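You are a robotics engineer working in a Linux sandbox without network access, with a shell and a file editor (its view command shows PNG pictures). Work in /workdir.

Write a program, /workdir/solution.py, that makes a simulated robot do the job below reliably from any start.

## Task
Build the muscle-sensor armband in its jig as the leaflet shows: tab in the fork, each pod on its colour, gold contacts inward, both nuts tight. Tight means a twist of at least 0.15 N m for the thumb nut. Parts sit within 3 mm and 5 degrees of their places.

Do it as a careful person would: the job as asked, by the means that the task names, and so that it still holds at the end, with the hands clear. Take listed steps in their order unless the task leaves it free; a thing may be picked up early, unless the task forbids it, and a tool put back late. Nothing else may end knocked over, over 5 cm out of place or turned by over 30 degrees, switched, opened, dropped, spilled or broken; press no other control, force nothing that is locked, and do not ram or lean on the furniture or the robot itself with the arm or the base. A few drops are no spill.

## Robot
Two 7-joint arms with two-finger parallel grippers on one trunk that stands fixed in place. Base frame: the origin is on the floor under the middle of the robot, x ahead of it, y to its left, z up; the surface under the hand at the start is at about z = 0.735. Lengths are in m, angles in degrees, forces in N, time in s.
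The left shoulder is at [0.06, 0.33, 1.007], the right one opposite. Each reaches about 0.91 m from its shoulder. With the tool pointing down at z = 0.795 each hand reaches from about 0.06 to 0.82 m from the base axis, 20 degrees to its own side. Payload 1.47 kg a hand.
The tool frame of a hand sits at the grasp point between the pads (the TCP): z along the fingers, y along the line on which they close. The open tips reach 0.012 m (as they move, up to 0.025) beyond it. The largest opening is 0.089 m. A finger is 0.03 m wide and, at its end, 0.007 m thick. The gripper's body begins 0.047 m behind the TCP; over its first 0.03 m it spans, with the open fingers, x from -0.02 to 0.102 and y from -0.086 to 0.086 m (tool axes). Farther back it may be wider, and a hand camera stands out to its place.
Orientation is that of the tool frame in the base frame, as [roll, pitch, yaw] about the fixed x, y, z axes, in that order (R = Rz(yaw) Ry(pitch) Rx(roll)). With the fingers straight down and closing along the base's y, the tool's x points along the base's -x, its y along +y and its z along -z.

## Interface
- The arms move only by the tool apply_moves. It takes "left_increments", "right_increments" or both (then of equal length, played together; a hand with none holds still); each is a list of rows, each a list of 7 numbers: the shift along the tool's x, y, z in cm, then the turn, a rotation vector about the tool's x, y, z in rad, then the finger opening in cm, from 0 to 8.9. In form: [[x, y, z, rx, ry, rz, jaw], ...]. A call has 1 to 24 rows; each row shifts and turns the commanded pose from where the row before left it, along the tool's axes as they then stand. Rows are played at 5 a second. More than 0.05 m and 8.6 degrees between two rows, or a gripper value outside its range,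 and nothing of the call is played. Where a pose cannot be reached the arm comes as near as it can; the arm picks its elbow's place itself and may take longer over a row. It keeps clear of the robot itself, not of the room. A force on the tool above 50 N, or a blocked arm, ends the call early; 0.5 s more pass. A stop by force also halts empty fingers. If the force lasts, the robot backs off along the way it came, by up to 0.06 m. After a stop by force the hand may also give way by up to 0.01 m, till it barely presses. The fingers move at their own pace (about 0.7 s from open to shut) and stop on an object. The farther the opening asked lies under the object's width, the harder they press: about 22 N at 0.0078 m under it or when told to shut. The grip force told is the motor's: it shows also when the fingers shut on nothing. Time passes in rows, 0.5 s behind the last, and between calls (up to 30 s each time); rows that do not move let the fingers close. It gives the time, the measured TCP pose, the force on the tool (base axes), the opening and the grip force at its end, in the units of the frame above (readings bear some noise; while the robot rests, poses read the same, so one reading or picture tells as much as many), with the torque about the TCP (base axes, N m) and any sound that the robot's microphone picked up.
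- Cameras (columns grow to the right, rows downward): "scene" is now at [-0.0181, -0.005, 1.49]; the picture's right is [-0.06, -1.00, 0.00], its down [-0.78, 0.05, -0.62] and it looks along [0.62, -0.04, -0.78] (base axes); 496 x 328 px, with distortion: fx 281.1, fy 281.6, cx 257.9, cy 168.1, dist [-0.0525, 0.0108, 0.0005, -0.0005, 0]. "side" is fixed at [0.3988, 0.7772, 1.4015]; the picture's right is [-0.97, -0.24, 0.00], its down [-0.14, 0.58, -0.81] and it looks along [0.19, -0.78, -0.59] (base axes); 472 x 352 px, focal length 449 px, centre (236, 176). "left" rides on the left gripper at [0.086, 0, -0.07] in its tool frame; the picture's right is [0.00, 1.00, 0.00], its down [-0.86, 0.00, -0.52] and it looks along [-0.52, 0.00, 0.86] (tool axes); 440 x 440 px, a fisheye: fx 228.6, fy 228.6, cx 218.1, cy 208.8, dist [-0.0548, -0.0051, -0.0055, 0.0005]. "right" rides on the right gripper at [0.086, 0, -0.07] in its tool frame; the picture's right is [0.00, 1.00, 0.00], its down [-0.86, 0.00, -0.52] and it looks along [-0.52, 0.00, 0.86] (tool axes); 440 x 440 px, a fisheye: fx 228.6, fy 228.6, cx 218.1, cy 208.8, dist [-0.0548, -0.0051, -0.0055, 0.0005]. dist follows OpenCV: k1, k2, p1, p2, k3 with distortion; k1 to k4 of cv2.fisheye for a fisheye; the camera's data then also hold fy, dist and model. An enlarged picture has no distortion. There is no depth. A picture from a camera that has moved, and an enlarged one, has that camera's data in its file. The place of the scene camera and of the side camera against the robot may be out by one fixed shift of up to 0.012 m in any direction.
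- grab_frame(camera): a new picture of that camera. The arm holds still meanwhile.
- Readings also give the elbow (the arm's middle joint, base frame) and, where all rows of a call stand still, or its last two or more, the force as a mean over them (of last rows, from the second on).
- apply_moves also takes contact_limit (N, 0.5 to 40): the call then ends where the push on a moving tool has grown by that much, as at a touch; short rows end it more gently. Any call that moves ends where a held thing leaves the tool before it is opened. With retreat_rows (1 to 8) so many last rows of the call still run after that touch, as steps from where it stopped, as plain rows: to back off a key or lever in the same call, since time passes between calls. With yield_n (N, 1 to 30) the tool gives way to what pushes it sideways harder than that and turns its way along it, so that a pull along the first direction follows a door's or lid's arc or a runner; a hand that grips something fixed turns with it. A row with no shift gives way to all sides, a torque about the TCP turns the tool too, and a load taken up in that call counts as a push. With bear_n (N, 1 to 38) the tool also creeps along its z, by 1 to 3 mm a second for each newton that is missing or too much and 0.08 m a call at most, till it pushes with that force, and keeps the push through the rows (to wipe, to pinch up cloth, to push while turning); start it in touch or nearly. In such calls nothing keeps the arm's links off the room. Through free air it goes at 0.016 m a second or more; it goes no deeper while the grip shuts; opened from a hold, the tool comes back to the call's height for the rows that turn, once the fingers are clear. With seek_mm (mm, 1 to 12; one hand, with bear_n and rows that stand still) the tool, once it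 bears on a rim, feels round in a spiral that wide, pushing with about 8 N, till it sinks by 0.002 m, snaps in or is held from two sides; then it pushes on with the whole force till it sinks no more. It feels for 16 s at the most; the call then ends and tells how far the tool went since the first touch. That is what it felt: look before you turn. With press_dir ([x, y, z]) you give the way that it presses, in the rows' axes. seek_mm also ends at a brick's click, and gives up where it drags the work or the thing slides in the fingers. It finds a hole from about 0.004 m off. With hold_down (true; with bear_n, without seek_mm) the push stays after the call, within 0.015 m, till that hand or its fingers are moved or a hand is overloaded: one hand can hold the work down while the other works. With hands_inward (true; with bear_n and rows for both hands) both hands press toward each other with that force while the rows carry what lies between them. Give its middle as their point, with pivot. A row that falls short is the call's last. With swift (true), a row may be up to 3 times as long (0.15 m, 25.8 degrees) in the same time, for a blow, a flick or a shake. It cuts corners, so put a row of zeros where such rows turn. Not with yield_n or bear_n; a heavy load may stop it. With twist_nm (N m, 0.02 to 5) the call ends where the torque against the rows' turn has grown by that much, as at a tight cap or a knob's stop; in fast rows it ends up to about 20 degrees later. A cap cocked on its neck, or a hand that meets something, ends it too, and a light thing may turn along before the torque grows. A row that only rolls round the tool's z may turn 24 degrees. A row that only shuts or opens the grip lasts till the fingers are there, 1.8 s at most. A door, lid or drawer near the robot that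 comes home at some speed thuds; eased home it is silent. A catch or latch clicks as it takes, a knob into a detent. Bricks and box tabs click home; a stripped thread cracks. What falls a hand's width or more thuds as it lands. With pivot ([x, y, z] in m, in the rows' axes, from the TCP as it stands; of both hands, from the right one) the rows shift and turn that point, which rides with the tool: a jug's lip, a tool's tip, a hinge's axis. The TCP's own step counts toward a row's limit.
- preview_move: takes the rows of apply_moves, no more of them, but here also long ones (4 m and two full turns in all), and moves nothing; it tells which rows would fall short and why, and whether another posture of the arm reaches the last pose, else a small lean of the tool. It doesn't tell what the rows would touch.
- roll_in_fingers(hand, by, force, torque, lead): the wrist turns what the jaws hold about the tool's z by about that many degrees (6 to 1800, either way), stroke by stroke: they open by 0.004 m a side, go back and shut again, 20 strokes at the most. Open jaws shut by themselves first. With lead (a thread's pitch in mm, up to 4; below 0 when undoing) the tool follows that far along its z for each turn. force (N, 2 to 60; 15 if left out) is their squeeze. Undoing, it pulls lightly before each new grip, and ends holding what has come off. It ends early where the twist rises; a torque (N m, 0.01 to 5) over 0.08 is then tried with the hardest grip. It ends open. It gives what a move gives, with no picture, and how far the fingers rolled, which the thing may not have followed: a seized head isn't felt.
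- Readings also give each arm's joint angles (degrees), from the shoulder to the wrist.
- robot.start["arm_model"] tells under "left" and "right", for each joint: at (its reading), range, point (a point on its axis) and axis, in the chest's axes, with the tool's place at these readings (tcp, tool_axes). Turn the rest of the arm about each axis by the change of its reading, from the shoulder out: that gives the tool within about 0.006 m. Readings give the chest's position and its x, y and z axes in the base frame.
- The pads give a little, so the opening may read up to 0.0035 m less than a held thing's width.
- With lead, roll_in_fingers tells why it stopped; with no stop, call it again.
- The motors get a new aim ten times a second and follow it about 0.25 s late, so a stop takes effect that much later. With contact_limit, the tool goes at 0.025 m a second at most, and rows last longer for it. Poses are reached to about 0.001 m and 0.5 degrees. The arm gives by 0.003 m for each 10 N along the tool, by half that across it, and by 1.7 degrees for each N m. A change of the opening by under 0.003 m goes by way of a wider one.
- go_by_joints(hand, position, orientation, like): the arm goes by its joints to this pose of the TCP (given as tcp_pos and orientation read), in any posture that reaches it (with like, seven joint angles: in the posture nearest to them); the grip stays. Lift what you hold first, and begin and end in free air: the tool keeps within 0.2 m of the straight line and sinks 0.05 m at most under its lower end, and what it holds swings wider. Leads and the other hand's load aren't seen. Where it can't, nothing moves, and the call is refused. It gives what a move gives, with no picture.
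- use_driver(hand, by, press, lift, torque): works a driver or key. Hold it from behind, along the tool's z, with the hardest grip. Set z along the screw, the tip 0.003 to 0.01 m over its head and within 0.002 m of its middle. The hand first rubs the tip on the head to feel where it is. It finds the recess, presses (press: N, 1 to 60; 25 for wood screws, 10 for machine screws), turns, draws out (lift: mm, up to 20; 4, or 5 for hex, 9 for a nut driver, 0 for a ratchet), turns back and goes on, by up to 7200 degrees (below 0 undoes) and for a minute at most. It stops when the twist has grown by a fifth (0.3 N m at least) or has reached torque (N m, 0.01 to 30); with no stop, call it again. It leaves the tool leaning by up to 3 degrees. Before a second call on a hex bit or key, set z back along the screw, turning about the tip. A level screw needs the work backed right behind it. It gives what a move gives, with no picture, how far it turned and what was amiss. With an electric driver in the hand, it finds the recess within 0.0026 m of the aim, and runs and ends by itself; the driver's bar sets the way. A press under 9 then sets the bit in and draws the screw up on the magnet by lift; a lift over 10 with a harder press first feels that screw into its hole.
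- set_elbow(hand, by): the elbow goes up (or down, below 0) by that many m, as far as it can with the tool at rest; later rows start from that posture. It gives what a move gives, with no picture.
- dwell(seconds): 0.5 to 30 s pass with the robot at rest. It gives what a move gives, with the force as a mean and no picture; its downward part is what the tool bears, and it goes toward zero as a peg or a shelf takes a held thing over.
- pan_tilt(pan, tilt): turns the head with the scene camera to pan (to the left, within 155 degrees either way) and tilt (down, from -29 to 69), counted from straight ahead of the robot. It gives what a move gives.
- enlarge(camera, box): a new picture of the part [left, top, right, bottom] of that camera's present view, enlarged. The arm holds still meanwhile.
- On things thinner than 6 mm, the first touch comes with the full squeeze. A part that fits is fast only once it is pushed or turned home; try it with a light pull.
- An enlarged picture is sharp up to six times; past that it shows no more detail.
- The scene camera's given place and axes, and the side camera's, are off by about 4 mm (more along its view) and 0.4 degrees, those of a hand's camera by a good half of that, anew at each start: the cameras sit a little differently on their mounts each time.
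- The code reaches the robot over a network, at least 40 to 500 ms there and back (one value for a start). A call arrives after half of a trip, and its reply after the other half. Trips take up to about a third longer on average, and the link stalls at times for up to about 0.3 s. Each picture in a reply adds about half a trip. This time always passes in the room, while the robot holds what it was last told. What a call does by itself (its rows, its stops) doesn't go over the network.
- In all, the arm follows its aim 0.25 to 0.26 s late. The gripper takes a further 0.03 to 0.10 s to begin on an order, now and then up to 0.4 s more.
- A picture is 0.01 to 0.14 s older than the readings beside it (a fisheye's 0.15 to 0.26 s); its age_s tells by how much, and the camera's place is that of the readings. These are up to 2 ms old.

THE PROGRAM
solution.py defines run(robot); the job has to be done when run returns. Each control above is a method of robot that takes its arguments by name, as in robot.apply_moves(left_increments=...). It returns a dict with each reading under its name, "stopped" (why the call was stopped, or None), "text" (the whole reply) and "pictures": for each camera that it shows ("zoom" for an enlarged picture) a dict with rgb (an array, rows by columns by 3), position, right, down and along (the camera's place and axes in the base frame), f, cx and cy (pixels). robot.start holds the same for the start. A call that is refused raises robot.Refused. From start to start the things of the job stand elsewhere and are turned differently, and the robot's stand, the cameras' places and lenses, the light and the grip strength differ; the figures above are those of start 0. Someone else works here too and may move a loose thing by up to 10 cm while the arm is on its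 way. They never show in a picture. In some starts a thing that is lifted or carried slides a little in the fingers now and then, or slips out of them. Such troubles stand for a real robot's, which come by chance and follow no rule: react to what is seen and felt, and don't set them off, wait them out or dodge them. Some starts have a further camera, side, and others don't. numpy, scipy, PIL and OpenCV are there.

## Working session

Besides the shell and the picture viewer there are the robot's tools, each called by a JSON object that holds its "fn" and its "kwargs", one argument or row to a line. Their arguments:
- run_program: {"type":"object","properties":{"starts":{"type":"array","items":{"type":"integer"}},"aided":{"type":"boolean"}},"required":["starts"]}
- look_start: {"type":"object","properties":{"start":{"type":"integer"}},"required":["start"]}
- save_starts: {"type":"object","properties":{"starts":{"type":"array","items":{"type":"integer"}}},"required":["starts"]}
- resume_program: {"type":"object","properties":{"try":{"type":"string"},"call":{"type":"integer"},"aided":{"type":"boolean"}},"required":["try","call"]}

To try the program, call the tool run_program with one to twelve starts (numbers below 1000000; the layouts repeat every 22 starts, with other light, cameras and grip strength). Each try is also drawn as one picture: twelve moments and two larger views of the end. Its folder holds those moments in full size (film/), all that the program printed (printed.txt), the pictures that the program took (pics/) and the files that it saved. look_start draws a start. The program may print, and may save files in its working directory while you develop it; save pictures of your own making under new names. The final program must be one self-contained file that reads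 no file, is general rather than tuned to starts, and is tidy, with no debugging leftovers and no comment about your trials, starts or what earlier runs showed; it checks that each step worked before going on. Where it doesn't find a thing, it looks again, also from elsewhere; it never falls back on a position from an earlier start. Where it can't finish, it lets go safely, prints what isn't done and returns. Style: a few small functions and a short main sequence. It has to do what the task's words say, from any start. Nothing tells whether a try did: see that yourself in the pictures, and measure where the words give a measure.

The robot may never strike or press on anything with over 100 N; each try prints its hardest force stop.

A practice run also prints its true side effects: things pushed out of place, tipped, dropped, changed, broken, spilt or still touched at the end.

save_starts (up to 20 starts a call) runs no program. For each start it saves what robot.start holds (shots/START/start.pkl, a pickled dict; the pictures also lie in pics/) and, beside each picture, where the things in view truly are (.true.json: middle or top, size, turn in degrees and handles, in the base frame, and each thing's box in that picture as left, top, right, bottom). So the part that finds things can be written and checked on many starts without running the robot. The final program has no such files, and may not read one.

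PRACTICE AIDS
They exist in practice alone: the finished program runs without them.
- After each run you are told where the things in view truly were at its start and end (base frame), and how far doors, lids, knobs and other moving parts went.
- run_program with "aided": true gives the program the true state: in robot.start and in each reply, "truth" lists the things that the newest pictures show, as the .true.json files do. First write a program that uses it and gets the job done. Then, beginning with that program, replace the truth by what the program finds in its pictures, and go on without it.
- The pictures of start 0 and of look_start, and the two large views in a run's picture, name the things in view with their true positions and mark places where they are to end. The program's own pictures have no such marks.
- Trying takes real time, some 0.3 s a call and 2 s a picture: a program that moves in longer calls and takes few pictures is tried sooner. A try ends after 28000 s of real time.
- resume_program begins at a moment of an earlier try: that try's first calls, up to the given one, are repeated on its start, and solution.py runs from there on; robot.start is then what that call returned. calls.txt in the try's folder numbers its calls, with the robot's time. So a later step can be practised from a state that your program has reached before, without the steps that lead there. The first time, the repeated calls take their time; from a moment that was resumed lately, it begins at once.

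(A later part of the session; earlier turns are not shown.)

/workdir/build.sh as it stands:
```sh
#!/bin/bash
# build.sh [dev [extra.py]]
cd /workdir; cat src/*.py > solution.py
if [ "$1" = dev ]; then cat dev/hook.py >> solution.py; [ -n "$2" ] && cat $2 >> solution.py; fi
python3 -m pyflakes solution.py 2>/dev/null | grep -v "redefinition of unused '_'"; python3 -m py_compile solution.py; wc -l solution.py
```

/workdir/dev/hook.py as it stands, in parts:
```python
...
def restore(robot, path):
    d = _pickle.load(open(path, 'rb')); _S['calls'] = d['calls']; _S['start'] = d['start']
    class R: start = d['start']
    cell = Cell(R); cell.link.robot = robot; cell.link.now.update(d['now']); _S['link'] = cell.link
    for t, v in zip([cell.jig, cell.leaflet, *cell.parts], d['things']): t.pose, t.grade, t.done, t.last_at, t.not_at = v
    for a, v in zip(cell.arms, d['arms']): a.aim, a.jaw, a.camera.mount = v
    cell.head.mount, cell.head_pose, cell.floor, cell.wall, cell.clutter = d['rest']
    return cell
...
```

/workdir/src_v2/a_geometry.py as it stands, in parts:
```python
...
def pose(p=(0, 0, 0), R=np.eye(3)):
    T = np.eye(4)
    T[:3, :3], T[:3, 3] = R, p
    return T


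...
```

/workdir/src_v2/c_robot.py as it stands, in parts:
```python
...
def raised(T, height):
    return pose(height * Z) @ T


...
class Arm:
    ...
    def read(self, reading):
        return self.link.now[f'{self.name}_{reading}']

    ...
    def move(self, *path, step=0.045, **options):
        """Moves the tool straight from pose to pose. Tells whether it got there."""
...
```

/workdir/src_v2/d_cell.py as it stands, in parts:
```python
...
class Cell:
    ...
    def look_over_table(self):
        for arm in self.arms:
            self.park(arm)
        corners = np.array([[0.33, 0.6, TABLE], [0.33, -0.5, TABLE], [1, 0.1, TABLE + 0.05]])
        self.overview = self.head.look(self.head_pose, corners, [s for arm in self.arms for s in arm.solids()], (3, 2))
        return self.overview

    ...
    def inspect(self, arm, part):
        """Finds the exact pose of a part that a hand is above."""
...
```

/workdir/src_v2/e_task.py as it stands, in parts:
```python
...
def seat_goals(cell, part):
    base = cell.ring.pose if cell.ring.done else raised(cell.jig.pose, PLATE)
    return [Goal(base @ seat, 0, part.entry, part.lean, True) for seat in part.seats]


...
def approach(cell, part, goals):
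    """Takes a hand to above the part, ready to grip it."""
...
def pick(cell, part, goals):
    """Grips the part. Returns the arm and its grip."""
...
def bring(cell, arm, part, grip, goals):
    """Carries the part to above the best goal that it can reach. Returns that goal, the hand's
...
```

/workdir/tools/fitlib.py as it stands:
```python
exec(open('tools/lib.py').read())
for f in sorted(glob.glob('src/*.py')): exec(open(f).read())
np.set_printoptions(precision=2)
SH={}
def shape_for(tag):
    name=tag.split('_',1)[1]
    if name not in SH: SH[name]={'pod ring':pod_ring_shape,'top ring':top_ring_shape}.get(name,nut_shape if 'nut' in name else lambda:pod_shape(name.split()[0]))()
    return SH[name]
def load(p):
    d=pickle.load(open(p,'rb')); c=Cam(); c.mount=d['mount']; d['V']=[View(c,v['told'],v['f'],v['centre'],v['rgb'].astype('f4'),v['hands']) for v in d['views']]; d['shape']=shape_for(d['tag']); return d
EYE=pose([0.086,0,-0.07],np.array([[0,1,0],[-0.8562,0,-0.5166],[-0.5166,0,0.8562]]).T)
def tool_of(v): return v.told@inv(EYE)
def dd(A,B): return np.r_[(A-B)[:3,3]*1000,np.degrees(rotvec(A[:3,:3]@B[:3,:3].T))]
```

View /workdir/v/a.jpg

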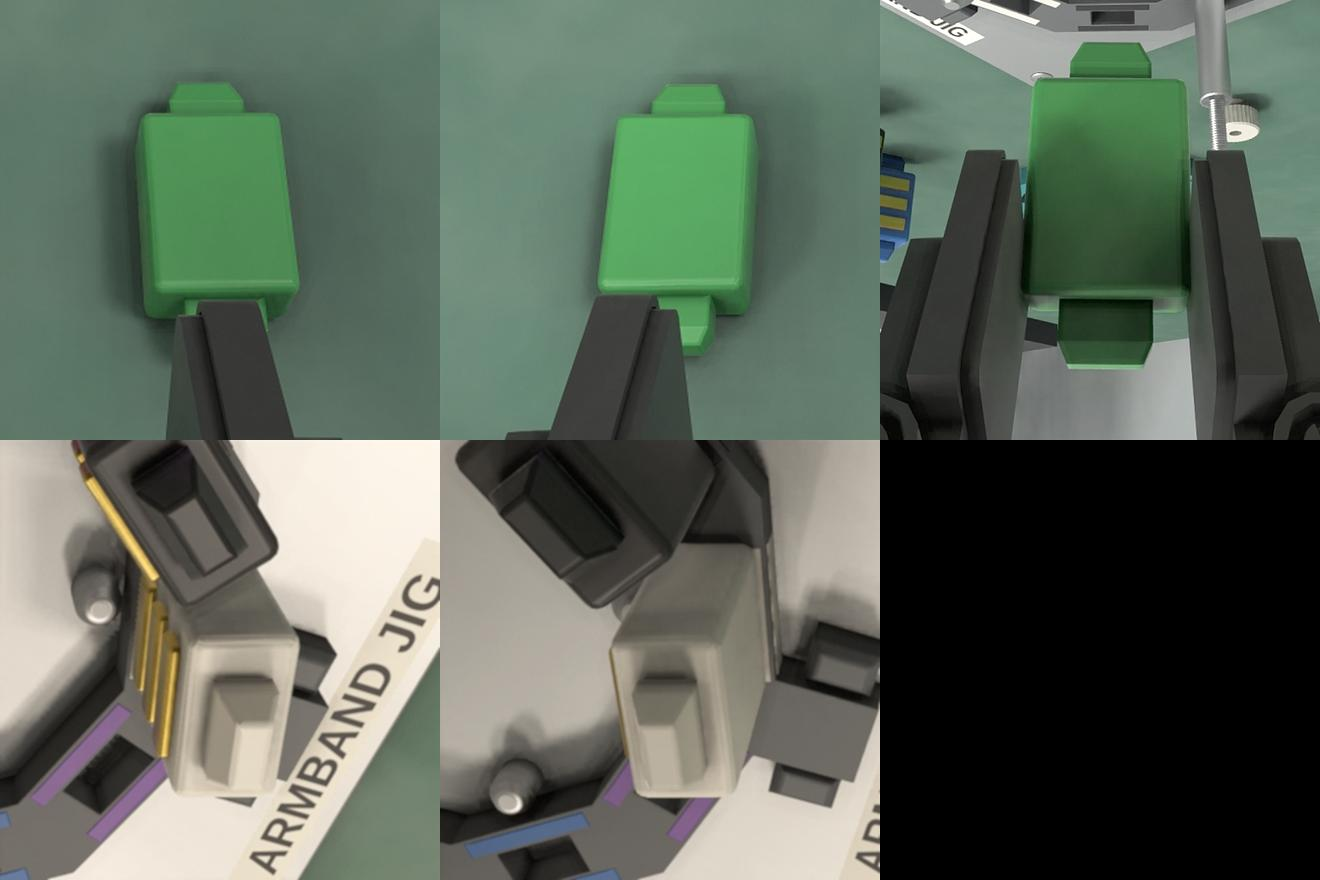

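```bash
cd /workdir && cut -c1-330 runs/014_start4/printed.txt | head -40; grep -h "lower: left" runs/013_start*/log.txt runs/012_start*/log.txt | awk '{printf "%s ", $4}'; echo; cat tools/t19.py | head -50
```

```text
seek 0 0 left -0.3 at [-0.3 -0.  -0.3] -> [-2.4 -1.7 -1. ] rot [ 0.4 -3.   0.4] F [-0.5, -0.2, 0.8] t 7.9 the left tool went since the first touch: [-0.0029, 0.0, -0.0006] / stopped in row 2 (left hand): it sank and bears again, or is held from two sides; the commanded pose is now the measured one
seek 1 0 left -0.8 at [ 2.6 -0.7 -0.8] -> [-2.5 -3.1 -1.1] rot [-0.6 -0.2 -0.3] F [-1.2, -2.6, 9.5] t 17.0 the left tool went since the first touch: [-0.0059, 0.001, -0.0001]
seek 1.7 0 left -1.1 at [ 2.3  0.4 -1.1] -> [-2.5  0.3 -1.2] rot [-0.5 -0.4 -0.1] F [-0.6, -3.7, 8.6] t 17.2 the left tool went since the first touch: [-0.0046, 0.003, -0.0001]
seek 3 0 left -1.4 at [ 3.4  0.4 -1.4] -> [-1.7 -0.8 -1.7] rot [-0.4 -0.5 -0.2] F [-0.3, -2.5, 8.5] t 17.3 the left tool went since the first touch: [-0.0051, 0.0022, -0.0001]
seek 0 1.7 left -1.5 at [ 0.3  1.9 -1.5] -> [-0.2  8.3 -1.7] rot [ 0.  -0.2 -0.1] F [-1.6, 0.7, 7.8] t 17.2 the left tool went since the first touch: [0.0017, 0.0057, 0.0]
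seek 0 -3 left -1.1 at [ 0.2 -2.3 -1.1] -> [-0.7  4.4 -1. ] rot [-0.1 -0.2 -0.2] F [-1.6, -0.4, 6.7] t 17.3 the left tool went since the first touch: [0.0028, 0.0063, 0.0]
seek -3 2 left -1.1 at [-4.1  2.2 -1.1] -> [-4.6  7.7 -2.3] rot [-0.1 -0.  -0.2] F [-2.7, -0.9, 7.5] t 17.2 the left tool went since the first touch: [0.0021, 0.0052, -0.0001]
yield 1.2 0 left -1.2 at [ 0.8 -1.1 -1.2] -> [ 2.5 -0.9 -1.5] rot [-0.2 -0.5 -0.2] F [-0.1, -0.1, 9.7] t 2.7 
yield 0 1.2 left -1.3 at [-0.3  1.8 -1.3] -> [ 1.   1.9 -2.4] rot [ 0.  -0.6 -0.1] F [-0.8, -0.3, 10.8] t 2.6 
yield -1.8 0 left -2.5 at [-1.8  1.1 -2.5] -> [ 0.6  1.6 -2.7] rot [-0.2 -0.5  0.2] F [-0.4, 0.2, 9.8] t 2.7 
bear 1.2 0 left -1.6 at [ 2.7 -0.1 -1.6] -> [ 4.4  0.2 -1.8] rot [ 0.2 -0.3 -0.2] F [-1.8, 1.3, 9.9] t 2.7 
bear 0 1.2 left 1.4 at [-0.5  1.1  1.4] -> [0.9 1.7 1.2] rot [-0.  -0.4 -0.1] F [-1.6, 1.1, 9.5] t 2.7 
bear -1.8 0 left -1.0 at [-2.5 -0.4 -1. ] -> [-0.4 -0.  -1.8] rot [-0.2 -0.7  0.2] F [-1.8, 1.1, 9.5] t 2.7 
seek -4 0 left -1.0 at [-3.7 -0.5 -1. ] -> [-8.6 -2.6 -1.8] rot [-0.5 -0.5 -0.2] F [-0.6, -2.6, 9.2] t 17.3 the left tool went since the first touch: [-0.0056, 0.0016, -0.0001]
-1.4 -0.3 -0.2 -0.8 8.1 8.0 7.9 -1.2 0.0 -0.5 -1.3 -0.6 -0.1 -0.3 -1.0 -1.3 0.0 -0.3 8.7 8.8 8.1 10.0 -0.5 -1.2 8.9 -0.5 0.6 9.2 8.6 8.8 8.4 -0.4 -1.3 9.1 8.3 8.6 8.5 8.3 9.5 9.1 9.1 -1.2 0.5 8.4 8.2 9.0 0.0 -0.4 -0.4 -0.1 -0.4 -1.6 -0.1 -0.2 0.1 -0.2 -1.0 5.2 -0.8 0.4 9.2 8.4 -0.3 -1.6 -0.3 0.2 0.4 0.8 -1.8 0.1 6.1 0.5 1.0 -0.5 3.0 0.4 -0.8 6.2 4.7 
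exec(open('tools/fitlib.py').read())
import re
def pod(colour,q):
    s, r = Shape(colour), q['r']
    rounding = [(r * np.sin(a) + 0.01, r - r * np.cos(a)) for a in np.radians([0, 30, 60, 90])]
    levels = [(c, q['z0'] + h) for c, h in rounding] + [(c, q['z1'] - h) for c, h in rounding[::-1]]
    s.loft([rect(q['w'] - 2 * (r - c), q['d'] - 2 * (r - c), z, radius=c) for c, z in levels], colour, solid=False)
    s.loft([rect(24.8, 13.8, z) for z in (9.9, 44.4)], edges=False)
    s.paint(rect(22, 11, q['z1']), colour)
    s.loft([rect(q['fw'], q['fd'], 0), rect(q['tw'], q['td'], q['fh']), rect(q['tw'], q['td'], q['z0']+0.3)], colour)
    s.loft([rect(q['tw'], q['td'], q['z1']), rect(q['tw'], q['td'], q['hh']), rect(q['hw'], q['hd'], 54)], colour)
    for z in (-1,0,1):
        s.loft([rect(q['gw'], 1.8, q['gz']+z*q['gp'] + h, y=q['gy']) for h in (-q['gh'], q['gh'])], 'gold')
    return s.finish()
q=dict(r=1.9,z0=9.3,z1=45.3,w=26,d=15,fw=10.4,fd=4.6,tw=13.8,td=8,fh=2.6,hh=49,hw=10.4,hd=4.6,gw=18,gz=27.3,gp=10,gy=-8.4,gh=2.9)
S=[]
for run in sorted(glob.glob('runs/013_*')):
    for l in open(run+'/log.txt'):
        m=re.search(r'(inspect|measure) (\w+) pod (o\d+) g(\S+) ',l)
        if m and float(m[4])>0.7 and not (run[-1]=='3' and m[2]=='green') and 'tilt 8' not in l and 'tilt 9' not in l or m and float(m[4])>0.84: S.append((f'{run}/{m[3]}.pkl',m[1]))
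S=[(load(p),k,p) for p,k in S[::2]]
print(len(S))
for it in range(5):
    sh=pod('red',q); K=list(q); D=[]
    for k in K:
        for e in (0.002,-0.002):
            s2=pod('red',dict(q,**{k:q[k]+e}))
            if len(s2.edges)==len(sh.edges): D.append((s2.edges[:,:3]-sh.edges[:,:3])/e); break
    D=np.array(D); tree=cKDTree(sh.edges[:,:3]); H=np.eye(len(K))*4; b=np.zeros(len(K)); tilt=[]; sc=[]
    for d,kind,p in S:
        T=fit(d['V'],sh,d['T'],FREE if kind=='inspect' else (0.01,0.01,5,5),d['blockers'],reaches=(1,0.6,0.5)); d['T']=T
        rows=[]; mid=carry(T,sh.middle)
        for v in d['V']:
            (pts,uv,n,ln),_=v.outline(sh,T,d['blockers']); px=max(2,round(0.6*v.scale(mid)/1000))
            off,clear=v.nearest_edges(uv,n,px); P=carry(T,pts); c=carry(inv(v.pose),P)
            w=(v.f*np.c_[n,-(n*c[:,:2]).sum(1)/c[:,2]]/c[:,2:])@v.pose[:3,:3].T
            Jp=np.einsum('knj,nj->nk',D[:,tree.query(pts)[1]]@T[:3,:3].T,w)
            rows.append(np.c_[w*0.003,np.cross(P-mid,w)*0.05,Jp,off,clear*ln/2/(1+(off/(px/2.5))**2)**2/(px/2)**2])
            sc.append(np.average(clear*np.exp(-(off/(px/2))**2),weights=ln))
        r=np.concatenate(rows); J,off,w=r[:,:-2],r[:,-2],r[:,-1]
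        A=J.T@(J*w[:,None]); g=J.T@(w*off); A[:6,:6]+=np.eye(6)
        M=A[6:,:6]@inv(A[:6,:6]); H+=A[6:,6:]-M@A[:6,6:]; b+=g[6:]-M@g[:6]
        if kind=='measure':
            h=inv(tool_of(d['V'][0]))@T
            if angle(h[:3,2],-Z)<6: tilt.append(np.r_[np.degrees(h[0,2]),h[2,3]*1000])
        elif T[2,2]>0.99 and T[2,3]<0.74: tilt.append([np.nan,np.nan,T[2,3]*1000][:0]) if 0 else None
    st=np.linalg.solve(H,b)*1.5
    for k,s in zip(K,st): q[k]=round(q[k]+s,2)
    print(it,'score %.3f'%np.mean(sc),'tilt,z',np.mean(tilt,0),np.std(tilt,0),{k:float(v) for k,v in q.items()},flush=True)
```

```bash
cd /workdir && cat > dev/x5.py <<'EOF'

def run(robot):
    cell = restore(robot, '/workdir/runs/013_start4/state_0146.pkl')
    cell.look_over_table()
    part = cell.parts[1]; goals = seat_goals(cell, part)
    cell.inspect(approach(cell, part, goals)[0], part)
    arm, grip = pick(cell, part, goals)
    goal, T, grip = bring(cell, arm, part, grip, goals)
    R = goal.pose[:3, :3]
    for dx, dy in [(0, 4), (0, 3), (0, 2.3), (0, 1.6), (0, -4), (0, -3), (0, -2.3), (0, -1.6), (4, 0), (3, 0), (2.3, 0), (1.6, 0), (-4, 0), (-3, 0), (-2.3, 0), (-1.6, 0), (0, 0)]:
        P = pose(R @ [dx / 1000, dy / 1000, 0]) @ T
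        out = []
        arm.move(raised(arm.aim, max(0, (raised(T, goal.entry) - arm.aim)[2, 3])), step=0.002)
        arm.move(raised(P, goal.entry), step=0.004, contact_limit=4)
        out.append('entry %s' % (R.T @ (arm.pose - T)[:3, 3] * 1000))
        for limit in (3, 8, 15):
            arm.move(raised(P, -0.002 - limit * 0.0002), step=0.001, contact_limit=limit)
            out.append('| %d: %s F %s' % (limit, R.T @ (arm.pose - T)[:3, 3] * 1000, R.T @ arm.read('force')))
            if (arm.pose - T)[2, 3] < 0.0015: break
        print(dx, dy, *out)
        if dx == 0 and dy in (1.6, -1.6) or dy == 0 and dx in (1.6, -1.6):
            arm.move(raised(arm.aim, 0.014), step=0.002)
            goal, T, grip = bring(cell, arm, part, grip, goals)
EOF
./build.sh dev dev/x5.py
```

```text
1361 solution.py
```

{"fn": "resume_program", "kwargs": {
  "try": "013_start4",
  "call": 146,
  "aided": true
}}

```text
start 4: the program ran to its end; ended at 526 s after 105 calls; force stops 0; side effects: none; picture: runs/015_start4/film.png
truly, at the start (base frame, m): pod ring middle [0.623, 0.282, 0.768], turned -69.0 degrees; top ring middle [0.641, -0.061, 0.74], turned -153.0 degrees; sensor pod middle [0.766, 0.001, 0.762], turned -124.0 degrees; sensor pod middle [0.632, -0.291, 0.762], turned -75.0 degrees; sensor pod middle [0.561, 0.069, 0.77], turned -147.0 degrees; sensor pod middle [0.704, 0.494, 0.762], turned -147.0 degrees; sensor pod middle [0.472, -0.255, 0.762], turned 42.0 degrees; sensor pod middle [0.5, 0.203, 0.762], turned -113.0 degrees; sensor pod middle [0.691, 0.103, 0.77], turned 126.0 degrees; sensor pod middle [0.606, -0.353, 0.762], turned -37.0 degrees; thumb nut middle [0.813, -0.261, 0.742], turned 151.0 degrees; thumb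 nut middle [0.474, -0.123, 0.742], turned 140.0 degrees
truly, at the end (base frame, m): pod ring middle [0.659, 0.119, 0.781], turned -94.0 degrees; top ring middle [0.641, -0.061, 0.74], turned -153.0 degrees; sensor pod middle [0.766, 0.001, 0.762], turned -124.0 degrees; sensor pod middle [0.632, -0.291, 0.762], turned -75.0 degrees; sensor pod middle [0.49, 0.051, 0.762], turned -137.0 degrees; sensor pod middle [0.641, 0.16, 0.765], turned -162.0 degrees; sensor pod middle [0.472, -0.255, 0.762], turned 42.0 degrees; sensor pod middle [0.5, 0.203, 0.762], turned -113.0 degrees; sensor pod middle [0.498, -0.03, 0.762], turned 135.0 degrees; sensor pod middle [0.606, -0.353, 0.762], turned -37.0 degrees; thumb nut middle [0.813, -0.261, 0.742], turned 151.0 degrees; thumb nut middle [0.474, -0.123, 0.742], turned 140.0 degrees; leaflet middle [0.902, 0.068, 0.868], turned -91.0 degrees; power bank middle [0.935, 0.45, 0.743], turned -82.0 degrees
0 4 entry [ 0.6  3.7 12.8] | 3: [0.4 3.1 8.2] F [1.1 0.5 0.2] | 8: [0.1 3.8 8.2] F [-0.1  0.2  1.4] | 15: [1.  3.8 8.3] F [-0.6 -0.3  1.3]
0 3 entry [ 0.1  3.  12.2] | 3: [-0.4  2.8  8.1] F [-0.8 -0.4 -0. ] | 8: [0.4 2.9 8.2] F [-0.2 -0.1  0.4] | 15: [0.5 2.4 8.2] F [ 0.3 -0.3  1. ]
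0 2.3 entry [ 0.2  2.3 12. ] | 3: [-0.8  1.   3.9] F [-0.7 -1.1 -0.8] | 8: [-1.   1.2 -0.5] F [ 0.4 -2.5  3.5]
0 1.6 entry [-0.7  0.2 12.8] | 3: [-1.6  1.2 -0.1] F [ 0.2 -1.8  2.2]
0 -4 entry [-0.6 -5.1 12.8] | 3: [ 1.3 -4.9 -1.2] F [-0.5 -0.6  2.4]
0 -3 entry [ 0.7 -4.2 12.2] | 3: [ 1.2 -3.4 -1.2] F [ 0.1 -0.1  0.5]
0 -2.3 entry [ 0.9 -3.5 12. ] | 3: [ 2.1 -2.6 -1. ] F [ 0.5 -0.1 -0.1]
0 -1.6 entry [ 2.6 -2.7 12.2] | 3: [ 3.7 -2.6 -1.1] F [0.4 0.1 0.8]
4 0 entry [ 3.7  0.8 13. ] | 3: [ 3.   0.8 -1.4] F [-0.2 -1.5 -0.3]
3 0 entry [ 1.9  1.6 13.2] | 3: [ 1.8  0.8 -1.4] F [ 0.3 -0.5  2. ]
2.3 0 entry [ 0.   1.1 11.9] | 3: [ 0.   1.5 -1.4] F [ 1.2 -0.1  0.7]
1.6 0 entry [-0.5  0.8 12.7] | 3: [-2.   1.6 -1.5] F [ 0.5 -0.6  1.8]
-4 0 entry [-4.  -0.6 13.5] | 3: [-3.1 -0.9 -2.4] F [0.1 0.8 0.9]
-3 0 entry [-1.9 -0.6 12.4] | 3: [-0.7 -0.6 -2.3] F [-0.   0.2  0.5]
-2.3 0 entry [-1.1 -0.6 12.5] | 3: [ 0.  -0.7 -2.3] F [-0.3  0.1  2.3]
-1.6 0 entry [ 0.7 -1.7 12.1] | 3: [ 1.7 -1.4 -2.2] F [0.7 0.1 1. ]
0 0 entry [ 0.7  1.1 59.3] | 3: [-2.9  1.2 -3.4] F [-0.1  1.4  0.3]
```

```bash
cd /workdir && sed -n 1,75p runs/015_start4/log.txt | cut -c1-330; grep -hi "click\|sound\|thud" runs/01[1-5]*/log.txt | cut -c1-300 | head
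```

```text
 313.7      jump 147 left (270.0 450.0 1020.0|yaw 0.0 tilt 0.0) d[-0.2  0.3 -0.2] r[-0.1 -0.1 -0.1] elbow [-0.1012, 0.2424, 1.2436]
 313.7   plan green pod ('left', '(0.0 -0.9 50.0|yaw -0.0 tilt 0.0)', 0.0168, '(704.7 494.2 785.0|yaw 33.0 tilt 0.0)') real 1.1
 319.4      jump 154 left (704.7 494.2 855.0|yaw 33.0 tilt 0.0) d[ 0.4 -0.1 -1.2] r[-0.2  0.2 -0.2] elbow [0.298, 0.394, 1.1735]
 320.6      move 155 left 1 {'step': 0.02} (683.3 527.2 855.8|yaw 32.8 tilt 0.2) d[ 0.4 -0.5  0.8] r[-0.2 -0.  -0.2] F [0.5, 0.2, -0.1] gap 27.1 0.0 ey 0.40 q3 1 q7 15 
 324.2      move 158 left 1 {'step': 0.02} (725.5 462.9 854.8|yaw 32.9 tilt 0.1) d[-1.   2.3 -0.2] r[-0.1  0.  -0.1] F [1.4, 0.7, -0.1] gap 27.1 0.0 ey 0.38 q3 1 q7 22 
 325.8   inspect green pod o001 g0.79 m88 (704.9 494.3 734.6|yaw 32.8 tilt 0.5) d[ 0.7 -0.6 -0.4] r[-0.4  0.4 -0.3]
 325.8   plan green pod ('left', '(0.0 -0.9 50.0|yaw -0.0 tilt 0.0)', 0.0168, '(705.7 493.9 784.6|yaw 32.8 tilt 0.5)') real 0.9
 332.1      jump 161 left (706.1 494.3 854.6|yaw 32.8 tilt 0.5) d[ 0.  -1.1 -0.4] r[ 0.1 -0.4  0. ] elbow [0.3017, 0.3928, 1.1733]
 333.2      move 162 left 1 {'step': 0.01} (705.4 494.1 833.3|yaw 32.8 tilt 0.7) d[-0.6 -0.1 -1.3] r[-0.   0.2  0. ] F [0.5, 0.6, -0.6] gap 27.1 0.0 ey 0.39 q3 1 q7 19 
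 336.4      move 163 left 1 {'step': 0.004, 'contact_limit': 5} (706.1 493.9 785.1|yaw 32.7 tilt 0.6) d[0.4 0.  0.5] r[ 0.   0.2 -0.1] F [-0.7, -0.7, -0.2] gap 27.1 0.0 ey 0.39 q3 1 q7 19 
 337.5      move 164 left 1 {} (706.1 493.9 785.2|yaw 32.8 tilt 0.6) d[0.4 0.  0.6] r[-0.   0.1  0. ] F [1.1, -0.5, -0.1] gap 16.9 19.6 ey 0.39 q3 1 q7 19 
 339.5      move 165 left 2 {'step': 0.015} (705.6 493.8 872.5|yaw 32.8 tilt 0.7) d[-0.1 -0.1 -0.3] r[-0.   0.2  0. ] F [-0.3, -0.1, 0.3] gap 16.9 20.6 ey 0.39 q3 0 q7 18 
 341.3      jump 166 left (686.3 141.6 872.7|yaw -35.7 tilt 0.4) d[ 0.  -1.3 -0. ] r[ 0.1 -0.2 -0.1] elbow [0.2832, 0.2598, 1.1914]
 343.0   measure green pod o002 g0.70 m90 g0.70 m90 (687.0 142.5 821.2|yaw -32.6 tilt 2.5) in tool d[ 0.5 -0.1  0.7] r[ 0.1  2.6 -3. ]
 345.5      move 169 left 1 {} (688.7 139.4 874.6|yaw -39.1 tilt 2.7) d[ 0.9 -0.1  0.3] r[-0.  -0.3 -0.1] F [0.8, 0.4, 0.5] gap 16.9 20.0 ey 0.26 q3 0 q7 -21 
 346.4      move 170 left 1 {'step': 0.002} (688.4 139.3 874.1|yaw -39.1 tilt 2.8) d[ 0.6 -0.2 -0.2] r[ 0.  -0.2 -0.1] F [0.0, -0.5, 0.1] gap 16.9 19.9 ey 0.26 q3 0 q7 -21 
 350.4      move 171 left 1 {'step': 0.004, 'contact_limit': 4} (690.5 142.1 807.5|yaw -39.1 tilt 2.8) d[ 0.3 -0.6 -0.3] r[ 0.  -0.2 -0.1] F [-0.4, -0.3, 0.4] gap 16.9 20.3 ey 0.25 q3 1 q7 -21 
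 352.8    call 172 apply_moves {'contact_limit': 3} stopped: stopped in row 9 (left hand): the force on the tool changed by as much as was asked; the commanded pose now lies on the row's line, as far along as the tool got | left joints allow a turn about the tool's z of: [170.0, -220.0] / stopped in row 9 (left hand): the force 
 352.8      move 172 left 1 {'step': 0.001, 'contact_limit': 3} (690.0 141.7 802.9|yaw -39.1 tilt 2.7) d[-0.2 -1.  10.7] r[-0.  -0.3 -0.1] F [1.2, -0.2, 0.2] gap 16.9 19.9 ey 0.26 q3 1 q7 -21 STOP
 355.2    call 173 apply_moves {'contact_limit': 8} stopped: stopped in row 9 (left hand): the force on the tool changed by as much as was asked; the commanded pose now lies on the row's line, as far along as the tool got | left joints allow a turn about the tool's z of: [170.0, -220.0] / stopped in row 9 (left hand): the force 
 355.2      move 173 left 1 {'step': 0.001, 'contact_limit': 8} (690.2 142.5 803.0|yaw -39.1 tilt 2.8) d[ 0.  -0.2 11.8] r[ 0.  -0.2 -0.1] F [0.0, 0.2, 1.4] gap 16.9 20.1 ey 0.26 q3 1 q7 -21 STOP
 358.6    call 174 apply_moves {'contact_limit': 15} stopped: stopped in row 14 (left hand): the force on the tool changed by as much as was asked; the commanded pose now lies on the row's line, as far along as the tool got | left joints allow a turn about the tool's z of: [170.0, -220.0] / stopped in row 14 (left hand): the for
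 358.6      move 174 left 1 {'step': 0.001, 'contact_limit': 15} (690.9 142.0 803.0|yaw -39.1 tilt 2.8) d[ 0.7 -0.7 13.2] r[ 0.  -0.2 -0.1] F [-0.7, 0.1, 1.3] gap 16.9 19.8 ey 0.25 q3 1 q7 -21 STOP
 359.9      move 175 left 1 {'step': 0.002} (689.8 141.8 807.2|yaw -39.1 tilt 2.7) d[-0.4 -0.9 -0.5] r[-0.  -0.3 -0.1] F [0.2, -0.3, -0.4] gap 16.9 19.6 ey 0.25 q3 1 q7 -21 
 360.8      move 176 left 1 {'step': 0.004, 'contact_limit': 4} (689.7 141.8 806.9|yaw -39.1 tilt 2.8) d[ 0.1 -0.1 -0.9] r[ 0.  -0.2 -0.1] F [0.1, -0.5, -0.4] gap 16.9 19.9 ey 0.25 q3 1 q7 -21 
 362.7    call 177 apply_moves {'contact_limit': 3} stopped: stopped in row 6 (left hand): the force on the tool changed by as much as was asked; the commanded pose now lies on the row's line, as far along as the tool got | left joints allow a turn about the tool's z of: [170.0, -220.0] / stopped in row 6 (left hand): the force 
 362.7      move 177 left 1 {'step': 0.001, 'contact_limit': 3} (689.2 142.0 802.9|yaw -39.1 tilt 2.8) d[-0.4  0.1 10.7] r[ 0.  -0.2 -0.1] F [-0.9, 0.2, 0.0] gap 16.9 18.9 ey 0.25 q3 1 q7 -21 STOP
 364.9    call 178 apply_moves {'contact_limit': 8} stopped: stopped in row 8 (left hand): the force on the tool changed by as much as was asked; the commanded pose now lies on the row's line, as far along as the tool got | left joints allow a turn about the tool's z of: [170.0, -220.0] / stopped in row 8 (left hand): the force 
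 364.9      move 178 left 1 {'step': 0.001, 'contact_limit': 8} (689.9 141.6 802.9|yaw -39.1 tilt 2.8) d[ 0.3 -0.3 11.7] r[ 0.  -0.2 -0.1] F [-0.2, 0.0, 0.4] gap 16.9 19.8 ey 0.26 q3 1 q7 -21 STOP
 368.4    call 179 apply_moves {'contact_limit': 15} stopped: stopped in row 14 (left hand): the force on the tool changed by as much as was asked; the commanded pose now lies on the row's line, as far along as the tool got | left joints allow a turn about the tool's z of: [170.0, -220.0] / stopped in row 14 (left hand): the for
 368.4      move 179 left 1 {'step': 0.001, 'contact_limit': 15} (689.6 141.1 802.9|yaw -39.1 tilt 2.5) d[ 0.  -0.8 13.1] r[-0.1 -0.5 -0.1] F [0.1, -0.4, 1.0] gap 16.9 19.8 ey 0.25 q3 1 q7 -21 STOP
 369.7      move 180 left 1 {'step': 0.002} (689.2 141.1 806.8|yaw -39.1 tilt 2.9) d[-0.4 -0.8 -0.9] r[-0.1  0.1 -0.1] F [-0.4, 0.3, -0.3] gap 16.9 20.1 ey 0.26 q3 1 q7 -21 
 370.5      move 181 left 1 {'step': 0.004, 'contact_limit': 4} (689.4 141.2 806.7|yaw -39.1 tilt 2.9) d[ 0.2 -0.2 -1. ] r[-0.1  0.1 -0.1] F [0.8, -0.9, -0.7] gap 16.9 20.3 ey 0.26 q3 1 q7 -21 
 373.4    call 182 apply_moves {'contact_limit': 3} stopped: stopped in row 11 (left hand): the force on the tool changed by as much as was asked; the commanded pose now lies on the row's line, as far along as the tool got | left joints allow a turn about the tool's z of: [170.0, -220.0] / stopped in row 11 (left hand): the forc
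 373.4      move 182 left 1 {'step': 0.001, 'contact_limit': 3} (687.8 140.8 798.6|yaw -39.0 tilt 3.0) d[-1.4 -0.6  6.5] r[-0.1  0.2 -0. ] F [-1.2, -0.5, -0.8] gap 16.9 19.6 ey 0.26 q3 1 q7 -21 STOP
 375.8      move 183 left 1 {'step': 0.001, 'contact_limit': 8} (687.7 141.1 794.2|yaw -39.0 tilt 2.7) d[-1.5 -0.3  3.1] r[-0.4  0.1  0. ] F [-1.1, -2.3, 3.5] gap 16.9 19.8 ey 0.25 q3 1 q7 -21 
 378.2      move 184 left 1 {'step': 0.002} (687.4 140.0 806.9|yaw -38.8 tilt 2.9) d[-1.8 -1.4 -0.8] r[-0.3  0.2  0.2] F [-1.4, -2.7, -2.1] gap 16.9 19.8 ey 0.26 q3 1 q7 -21 
 379.1      move 185 left 1 {'step': 0.004, 'contact_limit': 4} (687.4 140.0 807.5|yaw -38.8 tilt 2.9) d[-1.4 -0.8 -0.2] r[-0.3  0.2  0.2] F [-2.3, -2.1, -0.7] gap 16.9 19.7 ey 0.26 q3 1 q7 -21 
 383.0      move 186 left 1 {'step': 0.001, 'contact_limit': 3} (687.2 141.4 794.7|yaw -39.0 tilt 2.8) d[-1.6  0.6  2.6] r[-0.3  0.1 -0. ] F [-0.9, -1.6, 2.2] gap 16.9 20.3 ey 0.26 q3 1 q7 -21 
 385.2      move 187 left 1 {'step': 0.002} (687.2 140.5 805.6|yaw -38.8 tilt 2.8) d[-1.6 -0.3 -0.5] r[-0.3  0.1  0.2] F [-1.3, -1.9, -1.5] gap 16.9 20.4 ey 0.26 q3 1 q7 -21 
 386.9      move 188 left 2 {'step': 0.015} (686.9 140.9 874.7|yaw -39.1 tilt 2.9) d[-1.9  0.1  0.4] r[-0.   0.  -0.1] F [0.3, 0.1, -0.7] gap 16.9 19.6 ey 0.26 q3 1 q7 -21 
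 387.8      jump 189 left (687.8 139.5 874.3|yaw -39.0 tilt 2.9) d[ 0.4 -0.  -0.2] r[-0.   0.  -0.1] elbow [0.2953, 0.2605, 1.1757]
 389.4   measure green pod o003 g0.73 m98 g0.66 m75 (686.6 141.9 823.4|yaw -37.3 tilt 0.4) in tool d[ 0.4  0.9 -0.2] r[-0.3  0.   1.4]
 391.9      move 192 left 1 {} (687.7 140.7 874.7|yaw -37.7 tilt 2.9) d[-0.3  0.5  1. ] r[ 0.  -0.1 -0.1] F [0.5, -0.4, 0.6] gap 16.9 20.0 ey 0.26 q3 1 q7 -20 
 392.8      move 193 left 1 {'step': 0.002} (687.7 140.6 874.4|yaw -37.7 tilt 2.9) d[-0.3  0.4  0.7] r[ 0.  -0.1 -0.1] F [0.4, 0.4, -0.5] gap 16.9 19.7 ey 0.26 q3 1 q7 -20 
 396.8      move 194 left 1 {'step': 0.004, 'contact_limit': 4} (684.6 136.4 806.9|yaw -37.7 tilt 2.9) d[-1.1 -0.6 -0.2] r[ 0.  -0.1 -0.1] F [0.4, -0.1, -0.4] gap 16.9 20.5 ey 0.25 q3 1 q7 -19 
 400.7      move 195 left 1 {'step': 0.001, 'contact_limit': 3} (686.2 135.5 792.9|yaw -37.7 tilt 2.9) d[ 0.5 -1.5  1.4] r[ 0.  -0.1 -0.1] F [-0.7, -0.2, 2.4] gap 16.9 20.1 ey 0.25 q3 1 q7 -19 
 402.9      move 196 left 1 {'step': 0.002} (686.3 136.5 806.5|yaw -37.7 tilt 2.9) d[ 0.6 -0.5 -0.6] r[ 0.  -0.1 -0.1] F [-0.5, -0.9, -1.0] gap 16.9 20.2 ey 0.25 q3 1 q7 -19 
 403.8      move 197 left 1 {'step': 0.004, 'contact_limit': 4} (686.2 136.4 806.3|yaw -37.7 tilt 2.9) d[-0.1 -1.4 -0.8] r[ 0.  -0.1 -0.1] F [0.4, 0.6, -0.5] gap 16.9 19.7 ey 0.25 q3 1 q7 -19 
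 407.8    call 198 apply_moves {'contact_limit': 3} stopped: stopped in row 16 (left hand): the force on the tool changed by as much as was asked; the commanded pose now lies on the row's line, as far along as the tool got | left joints allow a turn about the tool's z of: [170.0, -210.0] / stopped in row 16 (left hand): the forc
 407.8      move 198 left 1 {'step': 0.001, 'contact_limit': 3} (687.0 136.8 792.9|yaw -37.7 tilt 2.9) d[ 0.7 -1.   1.4] r[ 0.  -0.1 -0.1] F [0.0, -0.1, 0.5] gap 16.9 20.2 ey 0.25 q3 1 q7 -19 STOP
 410.0      move 199 left 1 {'step': 0.002} (686.9 136.7 806.4|yaw -37.7 tilt 2.9) d[ 0.6 -1.1 -0.7] r[ 0.  -0.1 -0.1] F [0.4, -0.8, -0.1] gap 16.9 20.0 ey 0.26 q3 1 q7 -19 
 410.9      move 200 left 1 {'step': 0.004, 'contact_limit': 4} (686.8 136.8 806.1|yaw -37.7 tilt 2.9) d[ 0.1 -1.6 -1. ] r[ 0.  -0.1 -0.1] F [-0.8, -0.9, -0.2] gap 16.9 19.7 ey 0.26 q3 1 q7 -19 
 415.1    call 201 apply_moves {'contact_limit': 3} stopped: stopped in row 16 (left hand): the force on the tool changed by as much as was asked; the commanded pose now lies on the row's line, as far along as the tool got | left joints allow a turn about the tool's z of: [170.0, -210.0] / stopped in row 16 (left hand): the forc
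 415.1      move 201 left 1 {'step': 0.001, 'contact_limit': 3} (688.2 136.9 793.1|yaw -37.7 tilt 2.9) d[ 1.5 -1.5  1.6] r[ 0.  -0.1 -0.1] F [0.3, -0.4, -0.1] gap 16.9 20.1 ey 0.25 q3 1 q7 -19 STOP
 417.1      move 202 left 1 {'step': 0.002} (688.7 136.5 806.4|yaw -37.7 tilt 2.9) d[ 2.  -1.9 -0.7] r[ 0.  -0.1 -0.1] F [-0.1, -0.6, -0.2] gap 16.9 19.9 ey 0.26 q3 1 q7 -19 
 418.0      move 203 left 1 {'step': 0.004, 'contact_limit': 4} (688.6 136.5 806.3|yaw -37.7 tilt 2.9) d[ 1.5 -2.4 -0.8] r[ 0.  -0.1 -0.1] F [0.0, -0.4, -0.5] gap 16.9 20.3 ey 0.26 q3 1 q7 -19 
 422.1    call 204 apply_moves {'contact_limit': 3} stopped: stopped in row 16 (left hand): the force on the tool changed by as much as was asked; the commanded pose now lies on the row's line, as far along as the tool got | left joints allow a turn about the tool's z of: [170.0, -210.0] / stopped in row 16 (left hand): the forc
 422.1      move 204 left 1 {'step': 0.001, 'contact_limit': 3} (689.5 136.0 793.0|yaw -37.7 tilt 2.9) d[ 2.4 -2.9  1.5] r[ 0.  -0.1 -0.1] F [0.4, -0.2, 0.8] gap 16.9 20.5 ey 0.26 q3 1 q7 -19 STOP
 424.2      move 205 left 1 {'step': 0.002} (689.1 137.1 806.5|yaw -37.7 tilt 2.9) d[-0.4  1.1 -0.5] r[0. 0. 0.] F [0.0, -1.1, -0.6] gap 16.9 19.7 ey 0.25 q3 1 q7 -19 
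 425.8      move 206 left 2 {'step': 0.015} (688.9 136.3 873.9|yaw -37.7 tilt 2.9) d[-0.6  0.3  0.2] r[0. 0. 0.] F [0.0, 0.9, 0.1] gap 16.9 19.9 ey 0.26 q3 1 q7 -19 
 426.7      jump 207 left (688.0 140.2 873.7|yaw -37.6 tilt 3.0) d[-0.3 -0.  -0.3] r[ 0.  -0.1 -0.1] elbow [0.2928, 0.2606, 1.1767]
 428.4   measure green pod o004 g0.73 m90 g0.72 m94 (686.5 142.6 822.4|yaw -35.3 tilt 0.3) in tool d[0.3 0.1 0.3] r[-0.3 -0.1 -0.6]
 431.0      move 210 left 1 {} (687.7 140.0 873.3|yaw -38.2 tilt 2.9) d[ 0.1 -0.5 -0.7] r[-0.2  0.2 -0. ] F [-0.1, -0.6, -0.1] gap 16.9 20.1 ey 0.26 q3 2 q7 -20 
 431.8      move 211 left 1 {'step': 0.002} (687.6 140.0 873.3|yaw -38.2 tilt 2.9) d[-0.  -0.5 -0.7] r[-0.2  0.2 -0. ] F [0.8, 0.3, -0.4] gap 16.9 20.0 ey 0.26 q3 2 q7 -20 
 435.9      move 212 left 1 {'step': 0.004, 'contact_limit': 4} (691.1 138.9 807.4|yaw -38.2 tilt 2.9) d[0.2 0.8 0.1] r[-0.2  0.2 -0. ] F [0.3, -0.7, -0.2] gap 16.9 19.9 ey 0.25 q3 2 q7 -20 
 439.9    call 213 apply_moves {'contact_limit': 3} stopped: stopped in row 16 (left hand): the force on the tool changed by as much as was asked; the commanded pose now lies on the row's line, as far along as the tool got | left joints allow a turn about the tool's z of: [170.0, -210.0] / stopped in row 16 (left hand): the forc
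 439.9      move 213 left 1 {'step': 0.001, 'contact_limit': 3} (690.5 139.4 793.0|yaw -38.2 tilt 2.9) d[-0.4  1.3  1.3] r[-0.2  0.2 -0. ] F [-1.1, -1.1, -0.3] gap 16.9 20.5 ey 0.26 q3 2 q7 -20 STOP
 442.1      move 214 left 1 {'step': 0.002} (690.0 139.5 807.4|yaw -38.2 tilt 2.9) d[-0.9  1.4  0. ] r[-0.2  0.2 -0. ] F [0.1, 0.8, 0.7] gap 16.9 20.0 ey 0.26 q3 2 q7 -20 
 443.0      move 215 left 1 {'step': 0.004, 'contact_limit': 4} (690.1 140.6 807.6|yaw -38.2 tilt 2.9) d[0.1 1.9 0.2] r[-0.2  0.2 -0. ] F [0.1, -0.6, -0.3] gap 16.9 20.4 ey 0.26 q3 2 q7 -20 
 446.8      move 216 left 1 {'step': 0.001, 'contact_limit': 3} (689.5 140.1 793.0|yaw -38.2 tilt 2.8) d[-0.5  1.4  1.2] r[-0.2  0.1 -0. ] F [-0.1, -0.6, 2.0] gap 16.9 19.9 ey 0.26 q3 2 q7 -20 
 449.1      move 217 left 1 {'step': 0.002} (688.4 140.2 806.9|yaw -38.2 tilt 2.9) d[-1.6  1.5 -0.5] r[-0.2  0.2 -0. ] F [-0.7, -0.3, -0.2] gap 16.9 20.2 ey 0.26 q3 2 q7 -20 
 449.9      move 218 left 1 {'step': 0.004, 'contact_limit': 4} (688.3 141.3 806.3|yaw -38.2 tilt 2.9) d[-1.2  2.2 -1.1] r[-0.2  0.2 -0. ] F [-0.4, 0.2, -0.2] gap 16.9 20.2 ey 0.26 q3 2 q7 -20 
 454.1    call 219 apply_moves {'contact_limit': 3} stopped: stopped in row 16 (left hand): the force on the tool changed by as much as was asked; the commanded pose now lies on the row's line, as far along as the tool got | left joints allow a turn about the tool's z of: [170.0, -210.0] / stopped in row 16 (left hand): the forc
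 454.1      move 219 left 1 {'step': 0.001, 'contact_limit': 3} (688.5 141.7 793.0|yaw -38.2 tilt 2.9) d[-1.   2.6  1.2] r[-0.2  0.2 -0. ] F [0.9, -0.8, 0.7] gap 16.9 19.5 ey 0.26 q3 2 q7 -20 STOP
```

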